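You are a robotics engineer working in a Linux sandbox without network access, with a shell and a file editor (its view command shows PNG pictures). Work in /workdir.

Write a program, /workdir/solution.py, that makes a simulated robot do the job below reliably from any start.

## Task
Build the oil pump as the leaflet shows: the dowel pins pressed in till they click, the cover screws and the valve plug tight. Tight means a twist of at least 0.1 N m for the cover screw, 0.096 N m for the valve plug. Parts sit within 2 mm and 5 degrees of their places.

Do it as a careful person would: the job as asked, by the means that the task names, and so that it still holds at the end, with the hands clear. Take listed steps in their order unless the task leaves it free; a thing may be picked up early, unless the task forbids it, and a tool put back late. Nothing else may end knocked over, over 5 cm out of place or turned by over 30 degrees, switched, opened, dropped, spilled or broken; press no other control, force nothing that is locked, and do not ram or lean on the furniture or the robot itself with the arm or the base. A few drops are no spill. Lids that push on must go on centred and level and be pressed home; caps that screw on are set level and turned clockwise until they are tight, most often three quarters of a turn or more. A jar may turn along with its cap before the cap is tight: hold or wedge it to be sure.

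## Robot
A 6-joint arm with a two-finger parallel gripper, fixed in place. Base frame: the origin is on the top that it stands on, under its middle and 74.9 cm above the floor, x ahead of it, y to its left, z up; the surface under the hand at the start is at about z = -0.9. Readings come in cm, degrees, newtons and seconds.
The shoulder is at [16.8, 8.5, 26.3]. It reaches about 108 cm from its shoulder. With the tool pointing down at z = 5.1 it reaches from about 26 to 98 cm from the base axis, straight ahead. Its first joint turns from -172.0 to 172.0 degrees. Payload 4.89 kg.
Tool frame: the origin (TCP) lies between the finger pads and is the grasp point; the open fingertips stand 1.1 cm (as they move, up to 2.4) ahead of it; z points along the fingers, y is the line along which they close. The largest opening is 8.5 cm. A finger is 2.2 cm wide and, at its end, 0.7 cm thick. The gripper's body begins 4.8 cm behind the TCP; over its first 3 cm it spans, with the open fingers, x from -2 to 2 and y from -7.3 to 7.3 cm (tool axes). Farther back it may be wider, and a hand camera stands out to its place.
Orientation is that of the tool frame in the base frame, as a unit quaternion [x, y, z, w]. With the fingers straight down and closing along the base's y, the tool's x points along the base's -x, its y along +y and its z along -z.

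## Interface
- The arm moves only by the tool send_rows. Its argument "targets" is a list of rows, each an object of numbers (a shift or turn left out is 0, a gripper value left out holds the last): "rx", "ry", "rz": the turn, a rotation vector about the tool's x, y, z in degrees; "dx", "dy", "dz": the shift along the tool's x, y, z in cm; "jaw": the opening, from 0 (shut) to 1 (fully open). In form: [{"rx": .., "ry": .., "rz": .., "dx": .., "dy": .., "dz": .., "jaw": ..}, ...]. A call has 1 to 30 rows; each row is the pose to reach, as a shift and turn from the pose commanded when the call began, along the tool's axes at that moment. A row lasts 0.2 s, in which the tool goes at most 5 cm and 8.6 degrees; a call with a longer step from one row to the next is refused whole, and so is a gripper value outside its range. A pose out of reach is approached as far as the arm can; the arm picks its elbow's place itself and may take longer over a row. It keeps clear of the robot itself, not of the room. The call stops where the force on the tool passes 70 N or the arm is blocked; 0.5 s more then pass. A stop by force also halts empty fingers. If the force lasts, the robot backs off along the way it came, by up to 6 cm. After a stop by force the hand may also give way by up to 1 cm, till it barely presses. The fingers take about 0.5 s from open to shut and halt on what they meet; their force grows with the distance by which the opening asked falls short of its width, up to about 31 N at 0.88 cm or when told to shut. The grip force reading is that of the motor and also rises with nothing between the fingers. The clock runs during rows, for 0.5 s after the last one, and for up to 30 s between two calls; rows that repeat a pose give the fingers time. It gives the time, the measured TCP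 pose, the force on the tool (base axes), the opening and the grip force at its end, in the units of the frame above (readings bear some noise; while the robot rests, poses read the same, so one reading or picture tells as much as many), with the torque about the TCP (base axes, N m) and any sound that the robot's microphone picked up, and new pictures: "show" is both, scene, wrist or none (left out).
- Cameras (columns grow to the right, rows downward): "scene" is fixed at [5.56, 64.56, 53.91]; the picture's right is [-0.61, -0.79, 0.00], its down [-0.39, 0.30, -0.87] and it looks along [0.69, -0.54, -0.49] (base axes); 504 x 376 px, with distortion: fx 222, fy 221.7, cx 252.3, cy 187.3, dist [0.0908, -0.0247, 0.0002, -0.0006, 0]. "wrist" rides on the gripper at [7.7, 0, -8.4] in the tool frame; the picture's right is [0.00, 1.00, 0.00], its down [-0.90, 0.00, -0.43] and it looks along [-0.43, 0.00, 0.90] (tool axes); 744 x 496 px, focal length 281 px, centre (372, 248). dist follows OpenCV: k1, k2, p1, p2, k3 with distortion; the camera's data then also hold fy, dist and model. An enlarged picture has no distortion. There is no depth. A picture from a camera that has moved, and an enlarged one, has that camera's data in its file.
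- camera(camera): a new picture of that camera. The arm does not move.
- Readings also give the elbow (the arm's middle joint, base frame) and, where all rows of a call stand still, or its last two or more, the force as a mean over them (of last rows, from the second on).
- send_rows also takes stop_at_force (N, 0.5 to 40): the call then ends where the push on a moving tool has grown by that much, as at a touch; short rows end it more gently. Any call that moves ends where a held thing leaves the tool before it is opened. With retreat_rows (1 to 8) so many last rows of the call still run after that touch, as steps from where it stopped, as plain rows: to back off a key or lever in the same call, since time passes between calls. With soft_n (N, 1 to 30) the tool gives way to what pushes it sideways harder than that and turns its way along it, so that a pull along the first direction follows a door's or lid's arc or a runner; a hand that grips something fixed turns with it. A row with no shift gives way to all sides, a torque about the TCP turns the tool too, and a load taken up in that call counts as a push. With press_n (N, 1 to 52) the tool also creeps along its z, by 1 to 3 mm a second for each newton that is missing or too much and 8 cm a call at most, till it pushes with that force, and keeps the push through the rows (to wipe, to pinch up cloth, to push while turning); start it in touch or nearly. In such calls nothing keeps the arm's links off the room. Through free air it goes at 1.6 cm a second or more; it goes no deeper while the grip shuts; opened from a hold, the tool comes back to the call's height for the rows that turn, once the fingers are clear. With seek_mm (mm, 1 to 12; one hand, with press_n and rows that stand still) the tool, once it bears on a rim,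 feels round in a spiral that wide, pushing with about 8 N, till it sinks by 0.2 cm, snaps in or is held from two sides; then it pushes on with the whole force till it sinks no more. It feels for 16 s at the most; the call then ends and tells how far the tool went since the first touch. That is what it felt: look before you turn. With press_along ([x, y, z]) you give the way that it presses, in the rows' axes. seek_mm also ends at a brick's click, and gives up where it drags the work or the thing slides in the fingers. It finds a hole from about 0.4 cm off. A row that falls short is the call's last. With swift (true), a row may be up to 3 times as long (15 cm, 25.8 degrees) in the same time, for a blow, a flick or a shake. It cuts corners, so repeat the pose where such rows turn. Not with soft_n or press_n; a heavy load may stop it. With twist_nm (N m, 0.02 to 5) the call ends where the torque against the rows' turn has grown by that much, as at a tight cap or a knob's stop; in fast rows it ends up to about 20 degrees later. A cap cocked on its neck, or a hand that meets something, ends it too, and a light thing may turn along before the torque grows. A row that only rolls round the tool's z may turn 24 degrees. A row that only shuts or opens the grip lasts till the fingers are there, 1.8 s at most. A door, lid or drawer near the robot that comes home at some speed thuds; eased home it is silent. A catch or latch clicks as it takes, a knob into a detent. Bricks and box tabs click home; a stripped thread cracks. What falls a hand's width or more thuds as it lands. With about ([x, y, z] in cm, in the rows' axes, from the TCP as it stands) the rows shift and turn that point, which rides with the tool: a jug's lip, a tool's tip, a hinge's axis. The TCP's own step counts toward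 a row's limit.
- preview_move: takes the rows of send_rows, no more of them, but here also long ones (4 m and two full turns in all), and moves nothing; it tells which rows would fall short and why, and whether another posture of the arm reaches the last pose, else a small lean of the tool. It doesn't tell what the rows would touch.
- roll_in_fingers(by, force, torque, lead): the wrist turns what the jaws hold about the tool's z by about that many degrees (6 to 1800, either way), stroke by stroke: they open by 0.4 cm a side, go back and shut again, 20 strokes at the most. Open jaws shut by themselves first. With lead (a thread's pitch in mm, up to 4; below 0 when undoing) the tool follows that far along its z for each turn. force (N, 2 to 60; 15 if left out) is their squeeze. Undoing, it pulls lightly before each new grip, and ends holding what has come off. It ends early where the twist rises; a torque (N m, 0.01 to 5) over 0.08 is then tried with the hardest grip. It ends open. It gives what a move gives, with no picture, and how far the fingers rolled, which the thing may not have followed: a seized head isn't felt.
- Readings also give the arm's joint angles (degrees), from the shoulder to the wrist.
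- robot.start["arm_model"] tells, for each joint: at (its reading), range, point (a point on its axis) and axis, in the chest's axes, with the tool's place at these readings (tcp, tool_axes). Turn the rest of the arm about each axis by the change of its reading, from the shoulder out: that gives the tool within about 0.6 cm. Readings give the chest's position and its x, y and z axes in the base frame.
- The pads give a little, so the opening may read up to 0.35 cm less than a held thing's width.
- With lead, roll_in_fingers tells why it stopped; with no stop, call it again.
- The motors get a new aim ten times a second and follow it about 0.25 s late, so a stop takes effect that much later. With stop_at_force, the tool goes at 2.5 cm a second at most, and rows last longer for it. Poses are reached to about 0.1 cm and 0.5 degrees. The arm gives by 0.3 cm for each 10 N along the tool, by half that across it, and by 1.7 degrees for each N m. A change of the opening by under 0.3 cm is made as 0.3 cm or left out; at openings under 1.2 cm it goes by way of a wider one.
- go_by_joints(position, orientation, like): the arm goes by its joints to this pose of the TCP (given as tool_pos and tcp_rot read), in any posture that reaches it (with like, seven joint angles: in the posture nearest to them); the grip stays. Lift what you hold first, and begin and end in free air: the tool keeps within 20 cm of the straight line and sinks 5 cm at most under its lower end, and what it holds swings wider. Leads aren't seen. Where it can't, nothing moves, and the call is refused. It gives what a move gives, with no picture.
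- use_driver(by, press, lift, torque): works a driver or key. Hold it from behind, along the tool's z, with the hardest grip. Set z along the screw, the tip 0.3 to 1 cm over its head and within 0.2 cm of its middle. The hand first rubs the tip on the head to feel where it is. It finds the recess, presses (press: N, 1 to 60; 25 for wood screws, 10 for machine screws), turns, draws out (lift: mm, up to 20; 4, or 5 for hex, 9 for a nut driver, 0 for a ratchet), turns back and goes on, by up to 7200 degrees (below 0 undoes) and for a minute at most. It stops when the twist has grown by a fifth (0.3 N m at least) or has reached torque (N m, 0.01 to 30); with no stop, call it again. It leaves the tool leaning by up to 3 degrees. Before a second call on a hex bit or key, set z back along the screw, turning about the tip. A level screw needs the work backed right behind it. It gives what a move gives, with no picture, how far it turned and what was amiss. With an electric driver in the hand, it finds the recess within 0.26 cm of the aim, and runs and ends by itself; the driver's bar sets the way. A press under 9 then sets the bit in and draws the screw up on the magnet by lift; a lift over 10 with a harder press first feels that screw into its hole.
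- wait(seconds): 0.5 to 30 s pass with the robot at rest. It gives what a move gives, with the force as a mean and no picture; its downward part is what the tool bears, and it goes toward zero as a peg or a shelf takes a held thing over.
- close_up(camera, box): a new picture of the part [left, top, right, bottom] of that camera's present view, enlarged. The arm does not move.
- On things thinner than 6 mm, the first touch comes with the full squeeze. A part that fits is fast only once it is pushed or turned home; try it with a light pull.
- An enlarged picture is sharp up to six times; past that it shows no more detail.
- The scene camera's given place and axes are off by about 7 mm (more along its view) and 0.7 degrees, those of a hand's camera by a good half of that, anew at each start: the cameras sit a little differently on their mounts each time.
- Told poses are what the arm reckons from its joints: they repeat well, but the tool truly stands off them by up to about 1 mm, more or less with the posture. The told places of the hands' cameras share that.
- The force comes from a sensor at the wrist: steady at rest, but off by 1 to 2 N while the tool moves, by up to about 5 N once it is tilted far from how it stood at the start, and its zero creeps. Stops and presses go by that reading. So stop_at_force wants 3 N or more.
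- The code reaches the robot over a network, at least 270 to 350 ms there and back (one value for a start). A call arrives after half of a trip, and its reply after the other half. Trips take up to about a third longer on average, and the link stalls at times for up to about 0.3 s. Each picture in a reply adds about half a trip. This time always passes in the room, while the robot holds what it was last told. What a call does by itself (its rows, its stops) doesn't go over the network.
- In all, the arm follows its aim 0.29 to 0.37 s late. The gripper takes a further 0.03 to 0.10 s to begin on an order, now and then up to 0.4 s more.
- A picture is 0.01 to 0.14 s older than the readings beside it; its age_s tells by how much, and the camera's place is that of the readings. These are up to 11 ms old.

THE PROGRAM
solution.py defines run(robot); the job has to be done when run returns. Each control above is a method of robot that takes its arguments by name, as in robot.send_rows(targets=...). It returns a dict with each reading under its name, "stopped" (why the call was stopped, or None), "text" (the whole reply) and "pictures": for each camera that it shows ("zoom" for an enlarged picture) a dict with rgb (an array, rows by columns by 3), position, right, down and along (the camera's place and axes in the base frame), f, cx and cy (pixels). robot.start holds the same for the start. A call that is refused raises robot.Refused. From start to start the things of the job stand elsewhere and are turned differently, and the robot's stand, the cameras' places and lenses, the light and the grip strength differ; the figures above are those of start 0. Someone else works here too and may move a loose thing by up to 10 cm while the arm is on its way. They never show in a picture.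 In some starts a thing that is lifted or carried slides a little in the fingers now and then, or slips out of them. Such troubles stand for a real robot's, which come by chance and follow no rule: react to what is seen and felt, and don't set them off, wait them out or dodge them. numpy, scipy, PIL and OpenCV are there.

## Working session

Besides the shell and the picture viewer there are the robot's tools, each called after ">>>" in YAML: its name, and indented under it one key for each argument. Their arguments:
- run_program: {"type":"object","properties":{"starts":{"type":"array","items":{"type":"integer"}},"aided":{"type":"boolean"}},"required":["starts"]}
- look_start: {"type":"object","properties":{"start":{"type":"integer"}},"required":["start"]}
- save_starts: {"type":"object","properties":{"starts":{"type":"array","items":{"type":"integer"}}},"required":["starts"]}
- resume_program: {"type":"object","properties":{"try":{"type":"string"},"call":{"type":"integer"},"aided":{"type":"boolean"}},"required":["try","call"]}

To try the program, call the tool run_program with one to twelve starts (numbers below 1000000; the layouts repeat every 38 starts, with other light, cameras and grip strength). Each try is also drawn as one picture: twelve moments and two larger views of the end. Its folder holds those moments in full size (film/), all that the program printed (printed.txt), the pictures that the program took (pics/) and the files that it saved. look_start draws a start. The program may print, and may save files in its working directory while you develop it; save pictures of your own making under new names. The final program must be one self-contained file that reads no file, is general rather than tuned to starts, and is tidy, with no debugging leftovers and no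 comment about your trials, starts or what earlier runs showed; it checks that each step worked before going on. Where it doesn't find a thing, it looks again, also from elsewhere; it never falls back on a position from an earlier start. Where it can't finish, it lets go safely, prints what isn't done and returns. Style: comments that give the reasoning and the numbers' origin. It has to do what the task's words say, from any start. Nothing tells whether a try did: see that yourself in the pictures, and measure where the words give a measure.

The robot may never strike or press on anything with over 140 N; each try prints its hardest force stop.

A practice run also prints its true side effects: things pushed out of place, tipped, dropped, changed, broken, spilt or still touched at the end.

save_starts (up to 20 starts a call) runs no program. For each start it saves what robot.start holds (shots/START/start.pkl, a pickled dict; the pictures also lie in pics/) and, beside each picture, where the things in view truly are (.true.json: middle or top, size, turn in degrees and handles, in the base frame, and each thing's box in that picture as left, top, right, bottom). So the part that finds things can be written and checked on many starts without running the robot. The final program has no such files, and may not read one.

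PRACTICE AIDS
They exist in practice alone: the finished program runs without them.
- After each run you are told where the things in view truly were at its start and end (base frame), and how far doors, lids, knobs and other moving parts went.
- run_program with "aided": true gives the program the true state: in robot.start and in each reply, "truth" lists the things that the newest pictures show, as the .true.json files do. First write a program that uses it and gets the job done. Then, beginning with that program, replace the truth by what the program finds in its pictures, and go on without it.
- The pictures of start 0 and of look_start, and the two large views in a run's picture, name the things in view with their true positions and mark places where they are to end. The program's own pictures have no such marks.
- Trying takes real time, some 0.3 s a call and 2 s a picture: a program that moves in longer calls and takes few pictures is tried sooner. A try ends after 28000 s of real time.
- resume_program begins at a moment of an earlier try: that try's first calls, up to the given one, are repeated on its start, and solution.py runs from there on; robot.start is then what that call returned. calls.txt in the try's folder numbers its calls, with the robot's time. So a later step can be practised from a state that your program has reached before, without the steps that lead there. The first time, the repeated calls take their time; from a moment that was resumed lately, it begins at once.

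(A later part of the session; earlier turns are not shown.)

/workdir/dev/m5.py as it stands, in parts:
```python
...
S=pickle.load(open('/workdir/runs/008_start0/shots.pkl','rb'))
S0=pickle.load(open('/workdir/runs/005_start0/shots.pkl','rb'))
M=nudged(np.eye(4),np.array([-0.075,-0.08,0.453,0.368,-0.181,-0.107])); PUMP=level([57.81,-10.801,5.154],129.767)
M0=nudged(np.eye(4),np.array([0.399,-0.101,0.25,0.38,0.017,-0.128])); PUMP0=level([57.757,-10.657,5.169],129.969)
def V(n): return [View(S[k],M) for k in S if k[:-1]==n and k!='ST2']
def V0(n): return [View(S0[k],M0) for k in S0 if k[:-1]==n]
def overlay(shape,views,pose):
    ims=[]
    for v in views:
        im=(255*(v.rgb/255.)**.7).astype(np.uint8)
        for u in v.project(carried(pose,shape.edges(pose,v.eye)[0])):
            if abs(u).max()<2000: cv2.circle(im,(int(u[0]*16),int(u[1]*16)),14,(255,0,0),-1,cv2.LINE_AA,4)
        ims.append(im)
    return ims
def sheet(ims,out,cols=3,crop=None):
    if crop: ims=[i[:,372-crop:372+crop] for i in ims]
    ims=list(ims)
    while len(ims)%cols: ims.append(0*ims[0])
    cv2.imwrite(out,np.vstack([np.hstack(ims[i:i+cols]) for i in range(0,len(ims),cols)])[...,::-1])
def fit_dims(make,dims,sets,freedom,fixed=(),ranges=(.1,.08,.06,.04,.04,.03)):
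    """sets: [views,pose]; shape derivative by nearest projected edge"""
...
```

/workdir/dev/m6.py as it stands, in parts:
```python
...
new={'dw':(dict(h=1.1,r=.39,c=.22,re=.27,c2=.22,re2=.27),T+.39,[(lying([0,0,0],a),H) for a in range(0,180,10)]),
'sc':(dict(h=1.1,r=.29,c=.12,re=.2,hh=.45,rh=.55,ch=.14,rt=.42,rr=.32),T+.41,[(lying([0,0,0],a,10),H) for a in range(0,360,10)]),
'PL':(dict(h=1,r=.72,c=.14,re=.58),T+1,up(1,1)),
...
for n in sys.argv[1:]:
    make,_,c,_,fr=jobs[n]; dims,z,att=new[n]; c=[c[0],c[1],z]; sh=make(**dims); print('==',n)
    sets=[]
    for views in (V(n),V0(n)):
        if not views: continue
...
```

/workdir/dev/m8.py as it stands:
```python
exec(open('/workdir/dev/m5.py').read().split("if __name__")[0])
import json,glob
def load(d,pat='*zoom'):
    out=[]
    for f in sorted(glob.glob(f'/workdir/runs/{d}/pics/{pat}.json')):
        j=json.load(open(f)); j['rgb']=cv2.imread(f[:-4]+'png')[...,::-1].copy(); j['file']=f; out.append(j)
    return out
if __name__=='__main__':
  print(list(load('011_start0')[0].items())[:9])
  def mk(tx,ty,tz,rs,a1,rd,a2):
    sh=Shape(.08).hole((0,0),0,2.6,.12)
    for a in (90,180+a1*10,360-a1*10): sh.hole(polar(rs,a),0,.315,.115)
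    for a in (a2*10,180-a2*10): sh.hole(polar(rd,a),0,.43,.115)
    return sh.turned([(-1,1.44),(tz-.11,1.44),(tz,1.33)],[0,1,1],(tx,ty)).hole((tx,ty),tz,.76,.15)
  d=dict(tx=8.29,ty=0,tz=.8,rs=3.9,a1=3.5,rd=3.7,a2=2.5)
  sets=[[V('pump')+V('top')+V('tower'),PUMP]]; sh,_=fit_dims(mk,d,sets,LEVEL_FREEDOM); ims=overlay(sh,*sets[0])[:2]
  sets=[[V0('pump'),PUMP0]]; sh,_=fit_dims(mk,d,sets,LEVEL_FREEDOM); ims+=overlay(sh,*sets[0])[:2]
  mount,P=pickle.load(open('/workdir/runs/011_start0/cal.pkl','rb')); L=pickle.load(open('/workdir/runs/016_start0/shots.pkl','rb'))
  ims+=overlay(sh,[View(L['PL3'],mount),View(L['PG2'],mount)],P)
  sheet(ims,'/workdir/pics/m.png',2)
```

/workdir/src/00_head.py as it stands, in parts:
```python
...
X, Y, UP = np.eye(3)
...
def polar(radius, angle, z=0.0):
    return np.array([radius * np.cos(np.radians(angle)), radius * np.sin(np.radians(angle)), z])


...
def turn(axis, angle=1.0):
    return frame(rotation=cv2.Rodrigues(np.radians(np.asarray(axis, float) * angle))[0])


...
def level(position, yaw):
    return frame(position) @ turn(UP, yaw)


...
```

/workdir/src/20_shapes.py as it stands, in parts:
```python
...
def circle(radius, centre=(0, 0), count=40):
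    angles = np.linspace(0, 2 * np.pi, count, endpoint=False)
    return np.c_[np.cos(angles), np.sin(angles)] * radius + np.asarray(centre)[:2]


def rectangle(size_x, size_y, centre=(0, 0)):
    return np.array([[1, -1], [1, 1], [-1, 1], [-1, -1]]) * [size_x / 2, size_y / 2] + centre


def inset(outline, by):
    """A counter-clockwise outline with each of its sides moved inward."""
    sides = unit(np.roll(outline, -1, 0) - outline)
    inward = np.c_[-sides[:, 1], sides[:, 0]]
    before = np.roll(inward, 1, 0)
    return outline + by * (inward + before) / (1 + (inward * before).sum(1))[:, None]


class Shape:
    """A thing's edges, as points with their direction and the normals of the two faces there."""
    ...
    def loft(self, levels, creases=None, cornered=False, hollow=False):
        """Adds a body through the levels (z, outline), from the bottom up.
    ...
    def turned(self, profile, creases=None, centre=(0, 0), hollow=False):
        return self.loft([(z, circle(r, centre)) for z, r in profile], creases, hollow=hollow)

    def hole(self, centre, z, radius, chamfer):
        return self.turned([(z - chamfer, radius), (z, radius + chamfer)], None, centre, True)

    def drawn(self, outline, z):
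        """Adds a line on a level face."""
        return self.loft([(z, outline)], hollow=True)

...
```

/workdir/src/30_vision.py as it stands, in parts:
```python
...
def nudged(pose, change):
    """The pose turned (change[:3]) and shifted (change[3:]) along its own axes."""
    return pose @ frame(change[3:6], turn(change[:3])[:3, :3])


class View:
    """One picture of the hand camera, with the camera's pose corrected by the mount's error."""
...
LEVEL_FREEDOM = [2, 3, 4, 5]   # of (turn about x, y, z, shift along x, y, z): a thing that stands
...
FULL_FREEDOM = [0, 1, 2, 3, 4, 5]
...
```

```bash
cd /workdir && python3 - <<'EOF'
s=open('dev/m5.py').read()
s=s.replace("M=nudged(np.eye(4),np.array([-0.075,-0.08,0.453,0.368,-0.181,-0.107])); PUMP=level([57.81,-10.801,5.154],129.767)","M=nudged(np.eye(4),np.array([0.08,0.15,0.052,0.273,-0.12,0.494])); PUMP=nudged(level([57.8,-10.75,5.13],130.1),np.array([0,0,.116,.035,.016,-.022]))")
s=s.replace("M0=nudged(np.eye(4),np.array([0.399,-0.101,0.25,0.38,0.017,-0.128])); PUMP0=level([57.757,-10.657,5.169],129.969)","M0=M; PUMP0=PUMP")
open('dev/m5.py','w').write(s)
s=open('dev/m6.py').read()
s=s.replace("T=-0.87","T=-0.9").replace("c=[c[0],c[1],z]; sh","c=[c[0],c[1],z]; dims={k:v*.98 for k,v in dims.items()}; sh").replace("'sc':(dict(h=1.1,","'sc':(dict(h=1.13,").replace("(V(n),V0(n))","(V(n)+V0(n),)")
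open('dev/m6.py','w').write(s)
EOF
python3 dev/m6.py OR IR CV PG dw sc PL SP | grep -v search
cat > dev/m13.py <<'EOF'
exec(open('/workdir/dev/m8.py').read().split("if __name__=='__main__':\n  print")[0])
L,F=pickle.load(open('/workdir/runs/020_start0/shots.pkl','rb')); W=[View(p,M) for p in L[:-1]]
def mk(tx,tz,rs,rd,rp,cp,hs,cs,hd,cd,tr,tc,tb,tbc,fs,fd,fc,fch):
    SC=[polar(rs,a) for a in(90,215,325)]; DW=[polar(rd,a) for a in(25,155)]
    Q=np.vstack([circle(fs,c) for c in SC]+[circle(fd,c) for c in DW]+[circle(fc)]); Q=Q[ConvexHull(Q).vertices]
    sh=Shape(.1).loft([(-fch,Q),(0,inset(Q,fch))]).hole((0,0),0,rp,cp)
    for p in SC: sh.hole(p,0,hs,cs)
    for p in DW: sh.hole(p,0,hd,cd)
    return sh.turned([(tz-tc,tr),(tz,tr-tc)],[1,1],(tx,0)).hole((tx,0),tz,tb,tbc)
d=dict(tx=8.07,tz=.78,rs=3.8,rd=3.6,rp=2.53,cp=.12,hs=.31,cs=.11,hd=.42,cd=.11,tr=1.4,tc=.11,tb=.74,tbc=.15,fs=.94,fd=.94,fc=3.48,fch=.1)
sets=[[V('pump')+V('top')+V('tower')+V0('pump')+W,PUMP]]; sh,_=fit_dims(mk,d,sets,LEVEL_FREEDOM,ranges=(.06,.04,.04,.03)); ims=overlay(sh,*sets[0])[1:2]; P=sets[0][1]
def mk(x0,x1,y0,y1,z,zt,c,wx0,wx1,wy0,wy1,wr,wz):
    R=rectangle(x1-x0,y1-y0,((x0+x1)/2,(y0+y1)/2))
    sh=Shape(.15).loft([(zt,R),(z-c,R),(z,inset(R,c))])
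    for x in(wx0,wx1):
        for y in(wy0,wy1): sh.drawn(circle(wr,(x,y)),wz)
    return sh
d=dict(x0=-7.2,x1=11.75,y0=-6,y1=6.5,z=-5.2,zt=-6,c=.15,wx0=-6.1,wx1=10.66,wy0=-4.9,wy1=5.39,wr=.8,wz=-5.08)
sets=[[V('pump')+W,P]]; sh,_=fit_dims(mk,d,sets,[],ranges=(.15,.1,.08,.06,.05)); ims+=overlay(sh,*sets[0])[2:6:3]
def mk(x,z,r,c): return Shape(.06).hole((x,0),z,r,c)
sets=[[V('top')+V0('pump'),P]]; sh,_=fit_dims(mk,dict(x=.285,z=-2.39,r=.64,c=.15),sets,[],ranges=(.06,.05,.04)); ims+=overlay(sh,*sets[0])[1:2]
def box(a,b,h,c): return Shape(.2).loft([(0,rectangle(a,b)),(h-c,rectangle(a,b)),(h,inset(rectangle(a,b),c))],cornered=True)
def mk(a,b,h,c,r1,r2,r3,r4,r5,ch):
    sh=box(a,b,h,c)
    for x,y,r in ((-7.5,2.5,r1),(-2.5,2.5,r1),(2.5,2.5,r2),(7.5,2.5,r3),(-7.5,-2.5,r4),(-2.5,-2.5,r4),(2.5,-2.5,r4),(7.5,-2.5,r5)): sh.hole((x,y),h,r,ch)
    return sh
sets=[[V('SB')+V0('SB'),level([42.2,9.2,-.9],130)]]; sh,_=fit_dims(mk,dict(a=20,b=10,h=1.7,c=.1,r1=.43,r2=.73,r3=.63,r4=.32,r5=.8,ch=.06),sets,LEVEL_FREEDOM,ranges=(.2,.15,.1,.08,.06,.05)); ims+=overlay(sh,*sets[0])[1:2]
def mk(a,b,h,c,x,r,ch): return box(a,b,h,c).hole((x,0),h,r,ch)
sets=[[V('RB'),level([71.4,-25.8,-.9],123)]]; sh,_=fit_dims(mk,dict(a=16,b=10,h=2.9,c=.1,x=4,r=.65,ch=.06),sets,LEVEL_FREEDOM,ranges=(.2,.15,.1,.08,.06,.05)); ims+=overlay(sh,*sets[0])[1:2]
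D=pickle.load(open('/workdir/runs/017_start0/shots.pkl','rb')); DV=[View(D[f'D{k}'],M) for k in range(9)]+[View(S[f'ST{k}'],M) for k in range(2)]+V0('DR')
sets=[[DV,level([33.7,-3.2,-.9],142)]]; sh,_=fit_dims(box,dict(a=9,b=9,h=4.2,c=.1),sets,LEVEL_FREEDOM,ranges=(.2,.15,.1,.08,.06,.05)); ims+=overlay(sh,*sets[0])[9:10]; ST=sets[0][1]
def sq(r,k,e=0):
    t=np.linspace(0,2*np.pi,48,endpoint=False); return circle(1,count=48)*(r*(1+k*(1-np.cos(4*t))/2))[:,None]*[1+e,1-e]
def mk(z0,r0,r1,z2,r2,r3,r4,z5,r5,r6,r7,z8,k):
    return Shape(.15).loft([(z,sq(r,k)) for z,r in ((z0,r0),(z0+.4,r1),(z2,r2),(7.2,r3),(8.3,r4),(z5,r5),(z8-.45,r6),(z8-.15,r7),(z8,.5))],[0,0,1,0,0,1,0,0,0])
sets=[[DV,ST@turn(UP,8)]]; sh,_=fit_dims(mk,dict(z0=5.1,r0=1,r1=1.25,z2=6.1,r2=1.17,r3=1.42,r4=1.58,z5=9.7,r5=1.6,r6=1.45,r7=1.05,z8=10.5,k=.09),sets,FULL_FREEDOM,ranges=(.3,.3,.2,.2,.15,.1,.08,.06,.05)); o=overlay(sh,*sets[0]); ims+=[o[9],o[4]]
sheet(ims,'/workdir/pics/m.png',3,310)
EOF
python3 dev/m13.py
```

```text
== OR
{'h': 1.174, 'r': 2.501, 'c': 0.101, 'rr': 1.914, 'd': 2.221, 'rl': 0.926, 'b': 0.081}
    [ 73.474 -28.909   3.145] [0. 0. 1.] -0.5 agree 0.835
== IR
{'h': 2.797, 'r': 0.599, 'c': 0.194, 're': 0.452, 'z0': -1.142, 'z1': 1.201, 'a0': 1.204, 'a1': 0.289, 'a2': 0.052, 'a3': -0.01, 'b': 0.103}
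    [46.034 -7.984  2.043] [0. 0. 1.] 3.5 agree 0.792
== CV
{'t': 0.634, 'rs': 0.898, 'rd': 0.897, 'rc': 3.438, 'c': 0.069, 'hs': 0.319, 'hd': 0.462, 'ch': 0.084, 'kx': 0.265, 'kr': 1.386, 'kh': 2.846, 'kc': 0.206}
    [ 58.404 -31.866  -0.858] [0. 0. 1.] 137.7 agree 0.569
== PG
{'h': 1.026, 'rt': 0.796, 'zf': -0.278, 'zh': -0.05, 'rf': 1.15, 'rx': 1.099, 'c': 0.061}
    [53.256 16.631  0.164] [0. 0. 1.] 35.5 agree 0.821
== dw
{'h': 1.108, 'r': 0.384, 'c': 0.15, 're': 0.274, 'c2': 0.225, 're2': 0.279}
    [60.713  2.503 -0.548] [0.698 0.716 0.003] 26.8 agree 0.84
== sc
{'h': 1.104, 'r': 0.28, 'c': 0.103, 're': 0.18, 'hh': 0.409, 'rh': 0.536, 'ch': 0.127, 'rt': 0.435, 'rr': 0.296}
    [55.79  28.499 -0.529] [0.615 0.771 0.165] 50.0 agree 0.691
== PL
{'h': 1.004, 'r': 0.701, 'c': 0.144, 're': 0.58}
    [30.478  8.323  0.089] [0. 0. 1.] 0.0 agree 0.742
== SP
{'h': 1.058, 'r': 0.58, 'ri': 0.411}
    [40.321  1.826  0.142] [0. 0. 1.] 0.0 agree 0.756
{'tx': 8.077, 'tz': 0.787, 'rs': 3.799, 'rd': 3.597, 'rp': 2.533, 'cp': 0.11, 'hs': 0.307, 'cs': 0.112, 'hd': 0.418, 'cd': 0.111, 'tr': 1.4, 'tc': 0.102, 'tb': 0.74, 'tbc': 0.144, 'fs': 0.952, 'fd': 0.945, 'fc': 3.514, 'fch': 0.075}
    [ 57.774 -10.736   5.1  ] [0. 0. 1.] 130.2 agree 0.714
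{'x0': -7.207, 'x1': 11.773, 'y0': -5.997, 'y1': 6.501, 'z': -5.217, 'zt': -6.03, 'c': 0.145, 'wx0': -6.111, 'wx1': 10.684, 'wy0': -4.901, 'wy1': 5.398, 'wr': 0.797, 'wz': -5.099}
    [ 57.774 -10.736   5.1  ] [0. 0. 1.] 130.2 agree 0.592
{'x': 0.282, 'z': -2.419, 'r': 0.642, 'c': 0.153}
    [ 57.774 -10.736   5.1  ] [0. 0. 1.] 130.2 agree 0.871
{'a': 19.925, 'b': 9.945, 'h': 1.373, 'c': -0.014, 'r1': 0.424, 'r2': 0.73, 'r3': 0.626, 'r4': 0.297, 'r5': 0.765, 'ch': 0.008}
    [42.234  9.229 -0.639] [0. 0. 1.] 130.2 agree 0.876
{'a': 15.971, 'b': 9.99, 'h': 2.616, 'c': 0.081, 'x': 4.001, 'r': 0.637, 'ch': 0.061}
    [ 71.389 -25.714  -0.616] [0. 0. 1.] 123.5 agree 0.7
{'a': 8.999, 'b': 8.998, 'h': 3.898, 'c': 0.081}
    [33.65  -3.177 -0.615] [0. 0. 1.] 142.4 agree 0.634
{'z0': 5.192, 'r0': 1.286, 'r1': 1.431, 'z2': 6.234, 'r2': 1.286, 'r3': 1.608, 'r4': 1.685, 'z5': 9.58, 'r5': 1.632, 'r6': 0.989, 'r7': 1.099, 'z8': 10.582, 'k': 0.093}
    [33.577 -3.357 -0.836] [0.009 0.022 1.   ] 151.8 agree 0.418
```

View /workdir/pics/m.png

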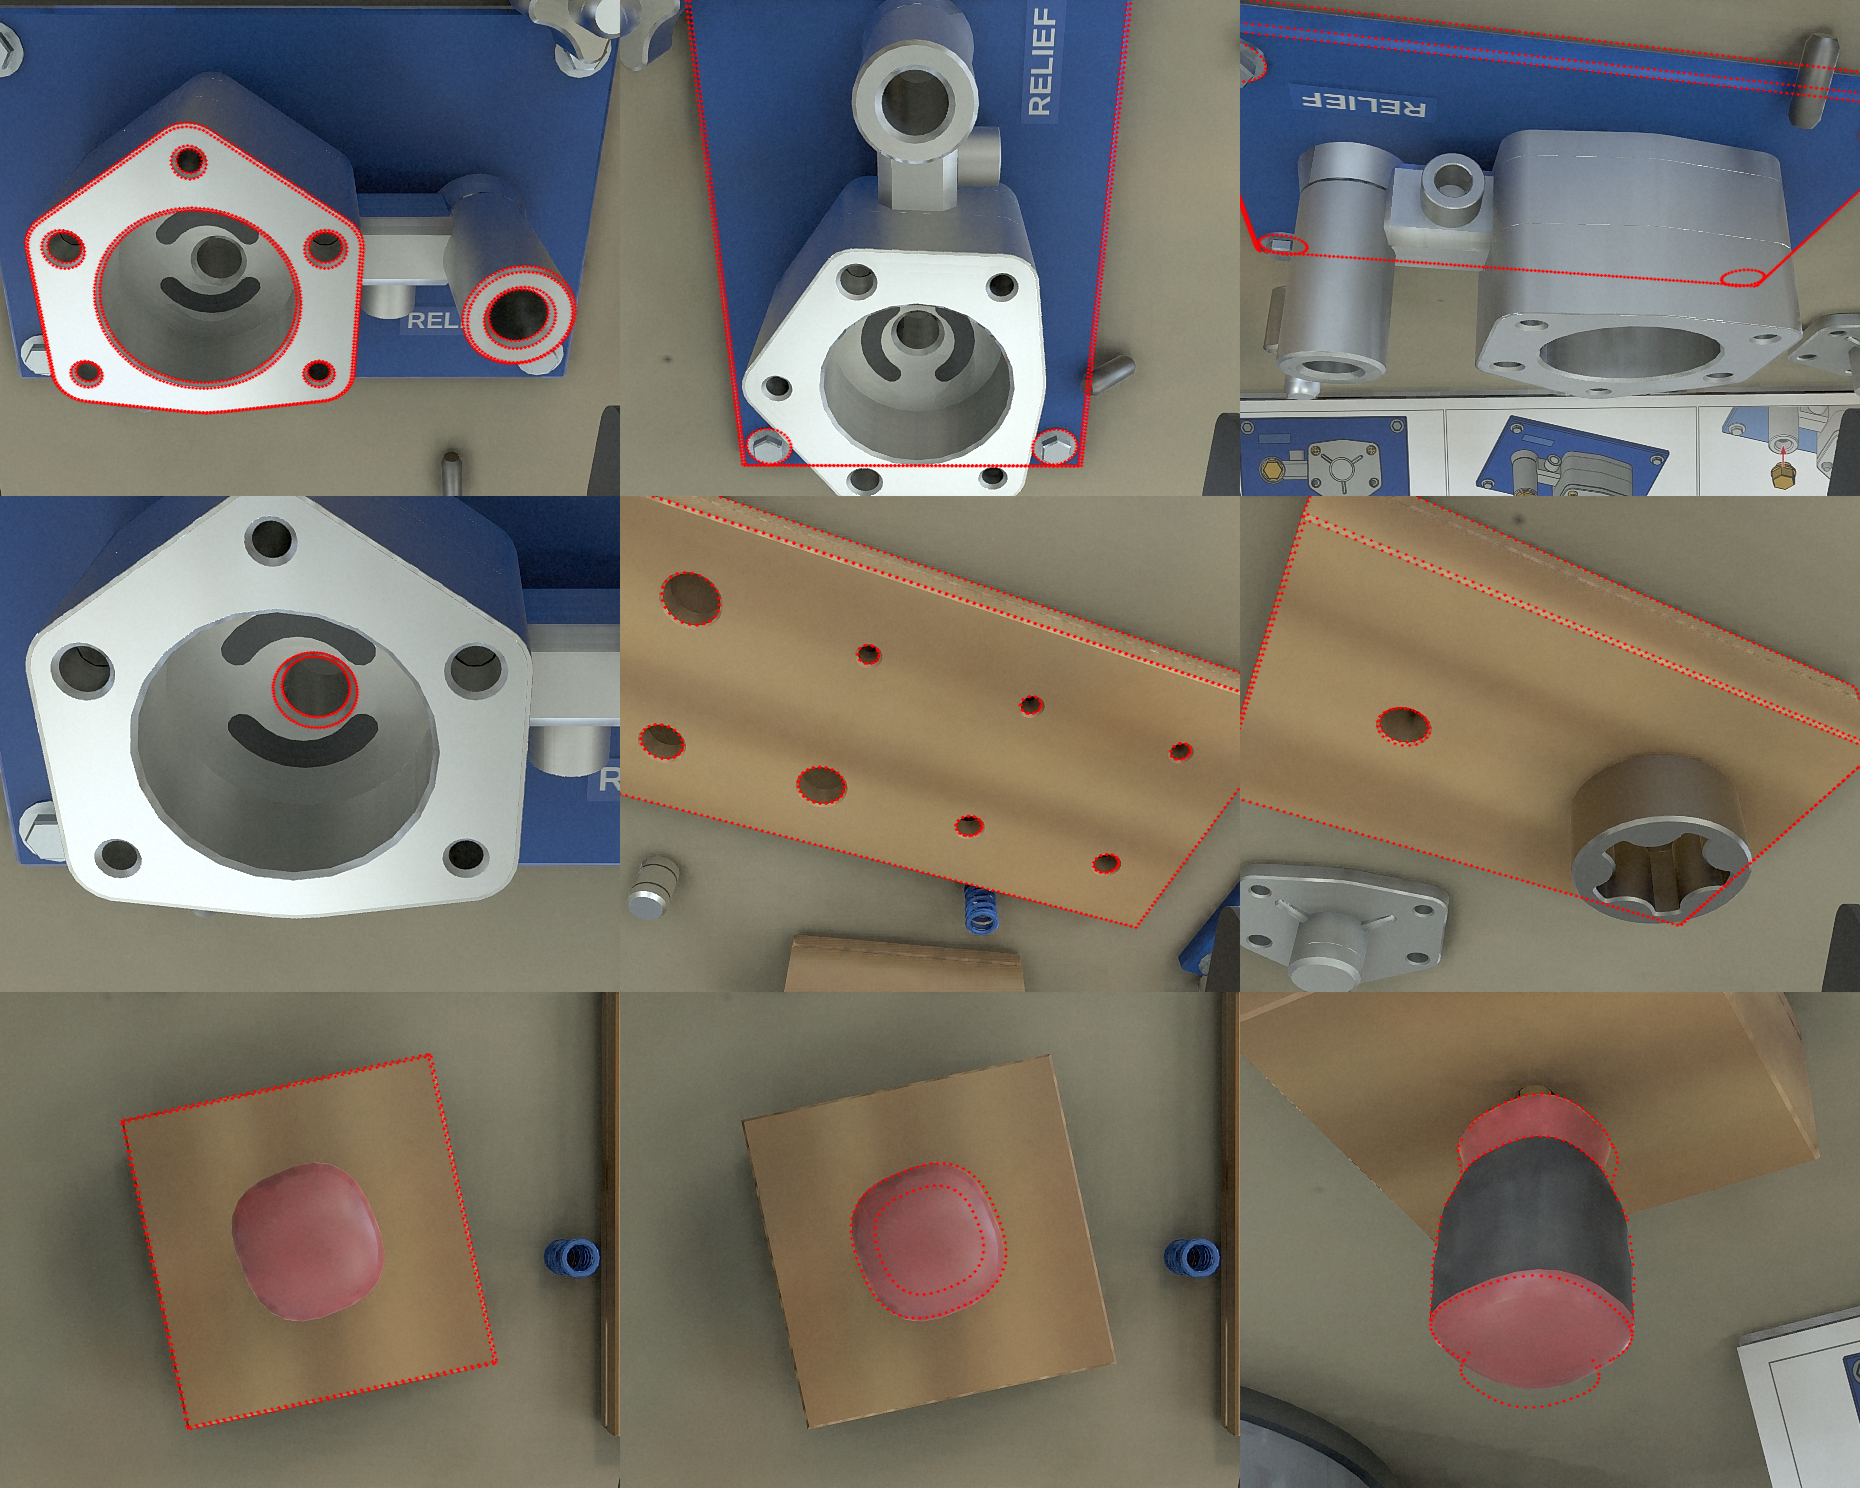

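```bash
cd /workdir && ls . src exp dev && cat src/00_head.py src/20_shapes.py
```

```text
.:
dev
dump.py
exp
mont.py
pics
runs
shots
showk.py
showp.py
solution.py
src
start0

dev:
m1.py
m10.py
m11.py
m12.py
m13.py
m2.py
m3.py
m4.py
m5.py
m6.py
m7.py
m8.py
m9.py
meas.py
x0.npy

exp:
base.py
base2.py
base3.py
e1.py
e10.py
e11.py
e12.py
e13.py
e14.py
e15.py
e2.py
e3.py
e4.py
e5.py
e6.py
e7.py
e8.py
e9.py
rect_tool.py

src:
00_head.py
20_shapes.py
30_vision.py
"""Builds the oil pump in the leaflet's order: outer rotor, inner rotor, two dowel pins, cover,
three cover screws, relief plunger, relief spring, valve plug.

Only the hand camera is used, since the room's camera may stand metres away. Its mount is
calibrated on the pump body. Every thing is found by fitting an edge model to several pictures,
and every grasp and path is checked against what was found. Lengths are in cm, angles in degrees,
forces in N. The sizes of the parts and of the hand were measured in enlarged pictures.
"""
import itertools
import re
from dataclasses import dataclass

import cv2
import numpy as np
from numpy.lib.stride_tricks import sliding_window_view
from scipy import ndimage
from scipy.spatial import ConvexHull
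from scipy.spatial.transform import Rotation


class Setback(Exception):
    """A step did not work out; whoever catches this looks again and tries anew."""


# ------------------------------------------------------------------------------------------------
# Geometry. A pose is a 4 x 4 matrix in the base frame.
# ------------------------------------------------------------------------------------------------

X, Y, UP = np.eye(3)


def length(v):
    return np.linalg.norm(v, axis=-1)


def unit(v):
    v = np.asarray(v, float)
    return v / np.maximum(length(v), 1e-12)[..., None]


def polar(radius, angle, z=0.0):
    return np.array([radius * np.cos(np.radians(angle)), radius * np.sin(np.radians(angle)), z])


def heading(v):
    return float(np.degrees(np.arctan2(v[1], v[0])))


def angle_between(a, b):
    return float(np.degrees(np.arccos(np.clip(unit(a) @ unit(b), -1, 1))))


def wrap(angle, period=360.0):
    return (angle + period / 2) % period - period / 2


def frame(position=(0, 0, 0), rotation=None):
    pose = np.eye(4)
    pose[:3, 3] = position
    if rotation is not None:
        pose[:3, :3] = rotation
    return pose


def shift(x=0.0, y=0.0, z=0.0):
    return frame((x, y, z))


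def turn(axis, angle=1.0):
    return frame(rotation=cv2.Rodrigues(np.radians(np.asarray(axis, float) * angle))[0])


def turn_vector(pose):
    return np.degrees(Rotation.from_matrix(pose[:3, :3]).as_rotvec())


def inverse(pose):
    return frame(-pose[:3, :3].T @ pose[:3, 3], pose[:3, :3].T)


def place_of(pose):
    return pose[..., :3, 3]


def axis_of(pose):
    return pose[..., :3, 2]


def carried(pose, points):
    return np.asarray(points, float) @ pose[:3, :3].T + pose[:3, 3]


def moved(pose, by):
    return frame(by) @ pose


def level(position, yaw):
    return frame(position) @ turn(UP, yaw)


def hand_down(position, yaw, tilt=0.0):
    """The fingers point down with the camera's side toward yaw; a positive tilt raises that side."""
    return level(position, yaw) @ turn(X, 180) @ turn(Y, tilt)


def blend(a, b, share):
    """The pose that lies this share of the straight way from a to b."""
    rotation = a @ turn(turn_vector(inverse(a) @ b), share)
    return frame(place_of(a) + share * (place_of(b) - place_of(a)), rotation[:3, :3])


def straight(a, b, step=4.0, step_angle=7.0):
    """Poses from a to b, without a; the default steps keep under a row's 5 cm and 8.6 degrees."""
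    count = max(length(place_of(b) - place_of(a)) / step,
                length(turn_vector(inverse(a) @ b)) / step_angle)
    count = max(1, int(np.ceil(count)))
    return [blend(a, b, (i + 1) / count) for i in range(count)]


# ------------------------------------------------------------------------------------------------
# Edge models
# ------------------------------------------------------------------------------------------------

def circle(radius, centre=(0, 0), count=40):
    angles = np.linspace(0, 2 * np.pi, count, endpoint=False)
    return np.c_[np.cos(angles), np.sin(angles)] * radius + np.asarray(centre)[:2]


def rectangle(size_x, size_y, centre=(0, 0)):
    return np.array([[1, -1], [1, 1], [-1, 1], [-1, -1]]) * [size_x / 2, size_y / 2] + centre


def inset(outline, by):
    """A counter-clockwise outline with each of its sides moved inward."""
    sides = unit(np.roll(outline, -1, 0) - outline)
    inward = np.c_[-sides[:, 1], sides[:, 0]]
    before = np.roll(inward, 1, 0)
    return outline + by * (inward + before) / (1 + (inward * before).sum(1))[:, None]


class Shape:
    """A thing's edges, as points with their direction and the normals of the two faces there."""

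    def __init__(self, spacing):
        self.spacing = spacing
        self._edges, self._lofts = [], []
        self._solid = None

    def loft(self, levels, creases=None, cornered=False, hollow=False):
        """Adds a body through the levels (z, outline), from the bottom up.

        creases gives, for each level, how surely its rim shows inside the silhouette;
        cornered says that the upright edges show too; a hollow loft is a hole."""
        rings = np.array([np.c_[outline, np.full(len(outline), z)] for z, outline in levels])
        sides = np.roll(rings, -1, 1) - rings
        faces = unit(np.cross(sides[:-1] + sides[1:], rings[1:] - rings[:-1]))
        cap = np.tile(UP, (1, rings.shape[1], 1))
        faces = np.concatenate([-cap, -faces if hollow else faces, cap])
        for k, crease in enumerate(np.ones(len(rings)) if creases is None else creases):
            run = np.r_[0, np.cumsum(length(sides[k]))]
            count = max(8, round(run[-1] / self.spacing))
            along = (np.arange(count) + 0.5) * run[-1] / count
            i = np.searchsorted(run, along) - 1
            way = unit(sides[k][i])
            self._edges.append(np.c_[rings[k][i] + way * (along - run[i])[:, None], way,
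                                     faces[k][i], faces[k + 1][i], np.full(count, crease)])
        for k in range(0 if hollow else len(rings) - 1):
            rise = rings[k + 1] - rings[k]
            count = round(length(rise).mean() / self.spacing)
            for share in (np.arange(count) + 0.5) / max(count, 1):
                self._edges.append(np.c_[rings[k] + share * rise, unit(rise), faces[k + 1],
                                         np.roll(faces[k + 1], 1, 0),
                                         np.full(len(rise), float(cornered))])
        self._lofts.append((rings, hollow))
        return self

    def turned(self, profile, creases=None, centre=(0, 0), hollow=False):
        return self.loft([(z, circle(r, centre)) for z, r in profile], creases, hollow=hollow)

    def hole(self, centre, z, radius, chamfer):
        return self.turned([(z - chamfer, radius), (z, radius + chamfer)], None, centre, True)

    def drawn(self, outline, z):
        """Adds a line on a level face."""
        return self.loft([(z, outline)], hollow=True)

    def _prepare(self):
        """Fills a grid with the bodies, by which edges that the thing itself hides are told."""
        self._edges = np.vstack(self._edges)
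        points = self._edges[:, :3]
        self._cell = np.ptp(points, axis=0).max() / 150
        self._corner = points.min(0) - 3 * self._cell
        size = (np.ptp(points, axis=0) / self._cell).astype(int) + 7
        grid = np.zeros(size[::-1], np.uint8)
        for rings, hollow in self._lofts:
            heights = rings[:, 0, 2]
            for layer, z in enumerate(self._corner[2] + self._cell * np.arange(size[2])):
                if heights[0] < z <= heights[-1]:
                    k = np.searchsorted(heights, z) - 1
                    share = (z - heights[k]) / (heights[k + 1] - heights[k])
                    ring = rings[k] + share * (rings[k + 1] - rings[k]) - self._corner
                    cv2.fillPoly(grid[layer], [np.int32(ring[:, :2] / self._cell * 16)],
                                 0 if hollow else 1, shift=4)
        self._solid = ndimage.binary_erosion(grid).T
        self._steps = np.geomspace(3, 130, 22) * self._cell

    def edges(self, pose, eye):
        """Points, directions (both in the shape's frame) and weights of the edges seen from eye."""
        if self._solid is None:
            self._prepare()
        eye = carried(inverse(pose), eye)
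        sight = eye - self._edges[:, :3]
        first = np.einsum("ij,ij->i", sight, self._edges[:, 6:9]) > 0
        second = np.einsum("ij,ij->i", sight, self._edges[:, 9:12]) > 0
        weight = np.where(first != second, 1.0, self._edges[:, 12] * first)
        edges, sight, weight = self._edges[weight > 0], unit(sight[weight > 0]), weight[weight > 0]
        weight = weight * length(np.cross(edges[:, 3:6], sight))
        rays = edges[:, None, :3] + sight[:, None] * self._steps[:, None]
        cells = np.rint((rays - self._corner) / self._cell).astype(int)
        cells = np.clip(cells, 0, np.array(self._solid.shape) - 1)
        seen = ~self._solid[cells[..., 0], cells[..., 1], cells[..., 2]].any(1) & (weight > 0.15)
        return edges[seen, :3], edges[seen, 3:6], weight[seen]
```

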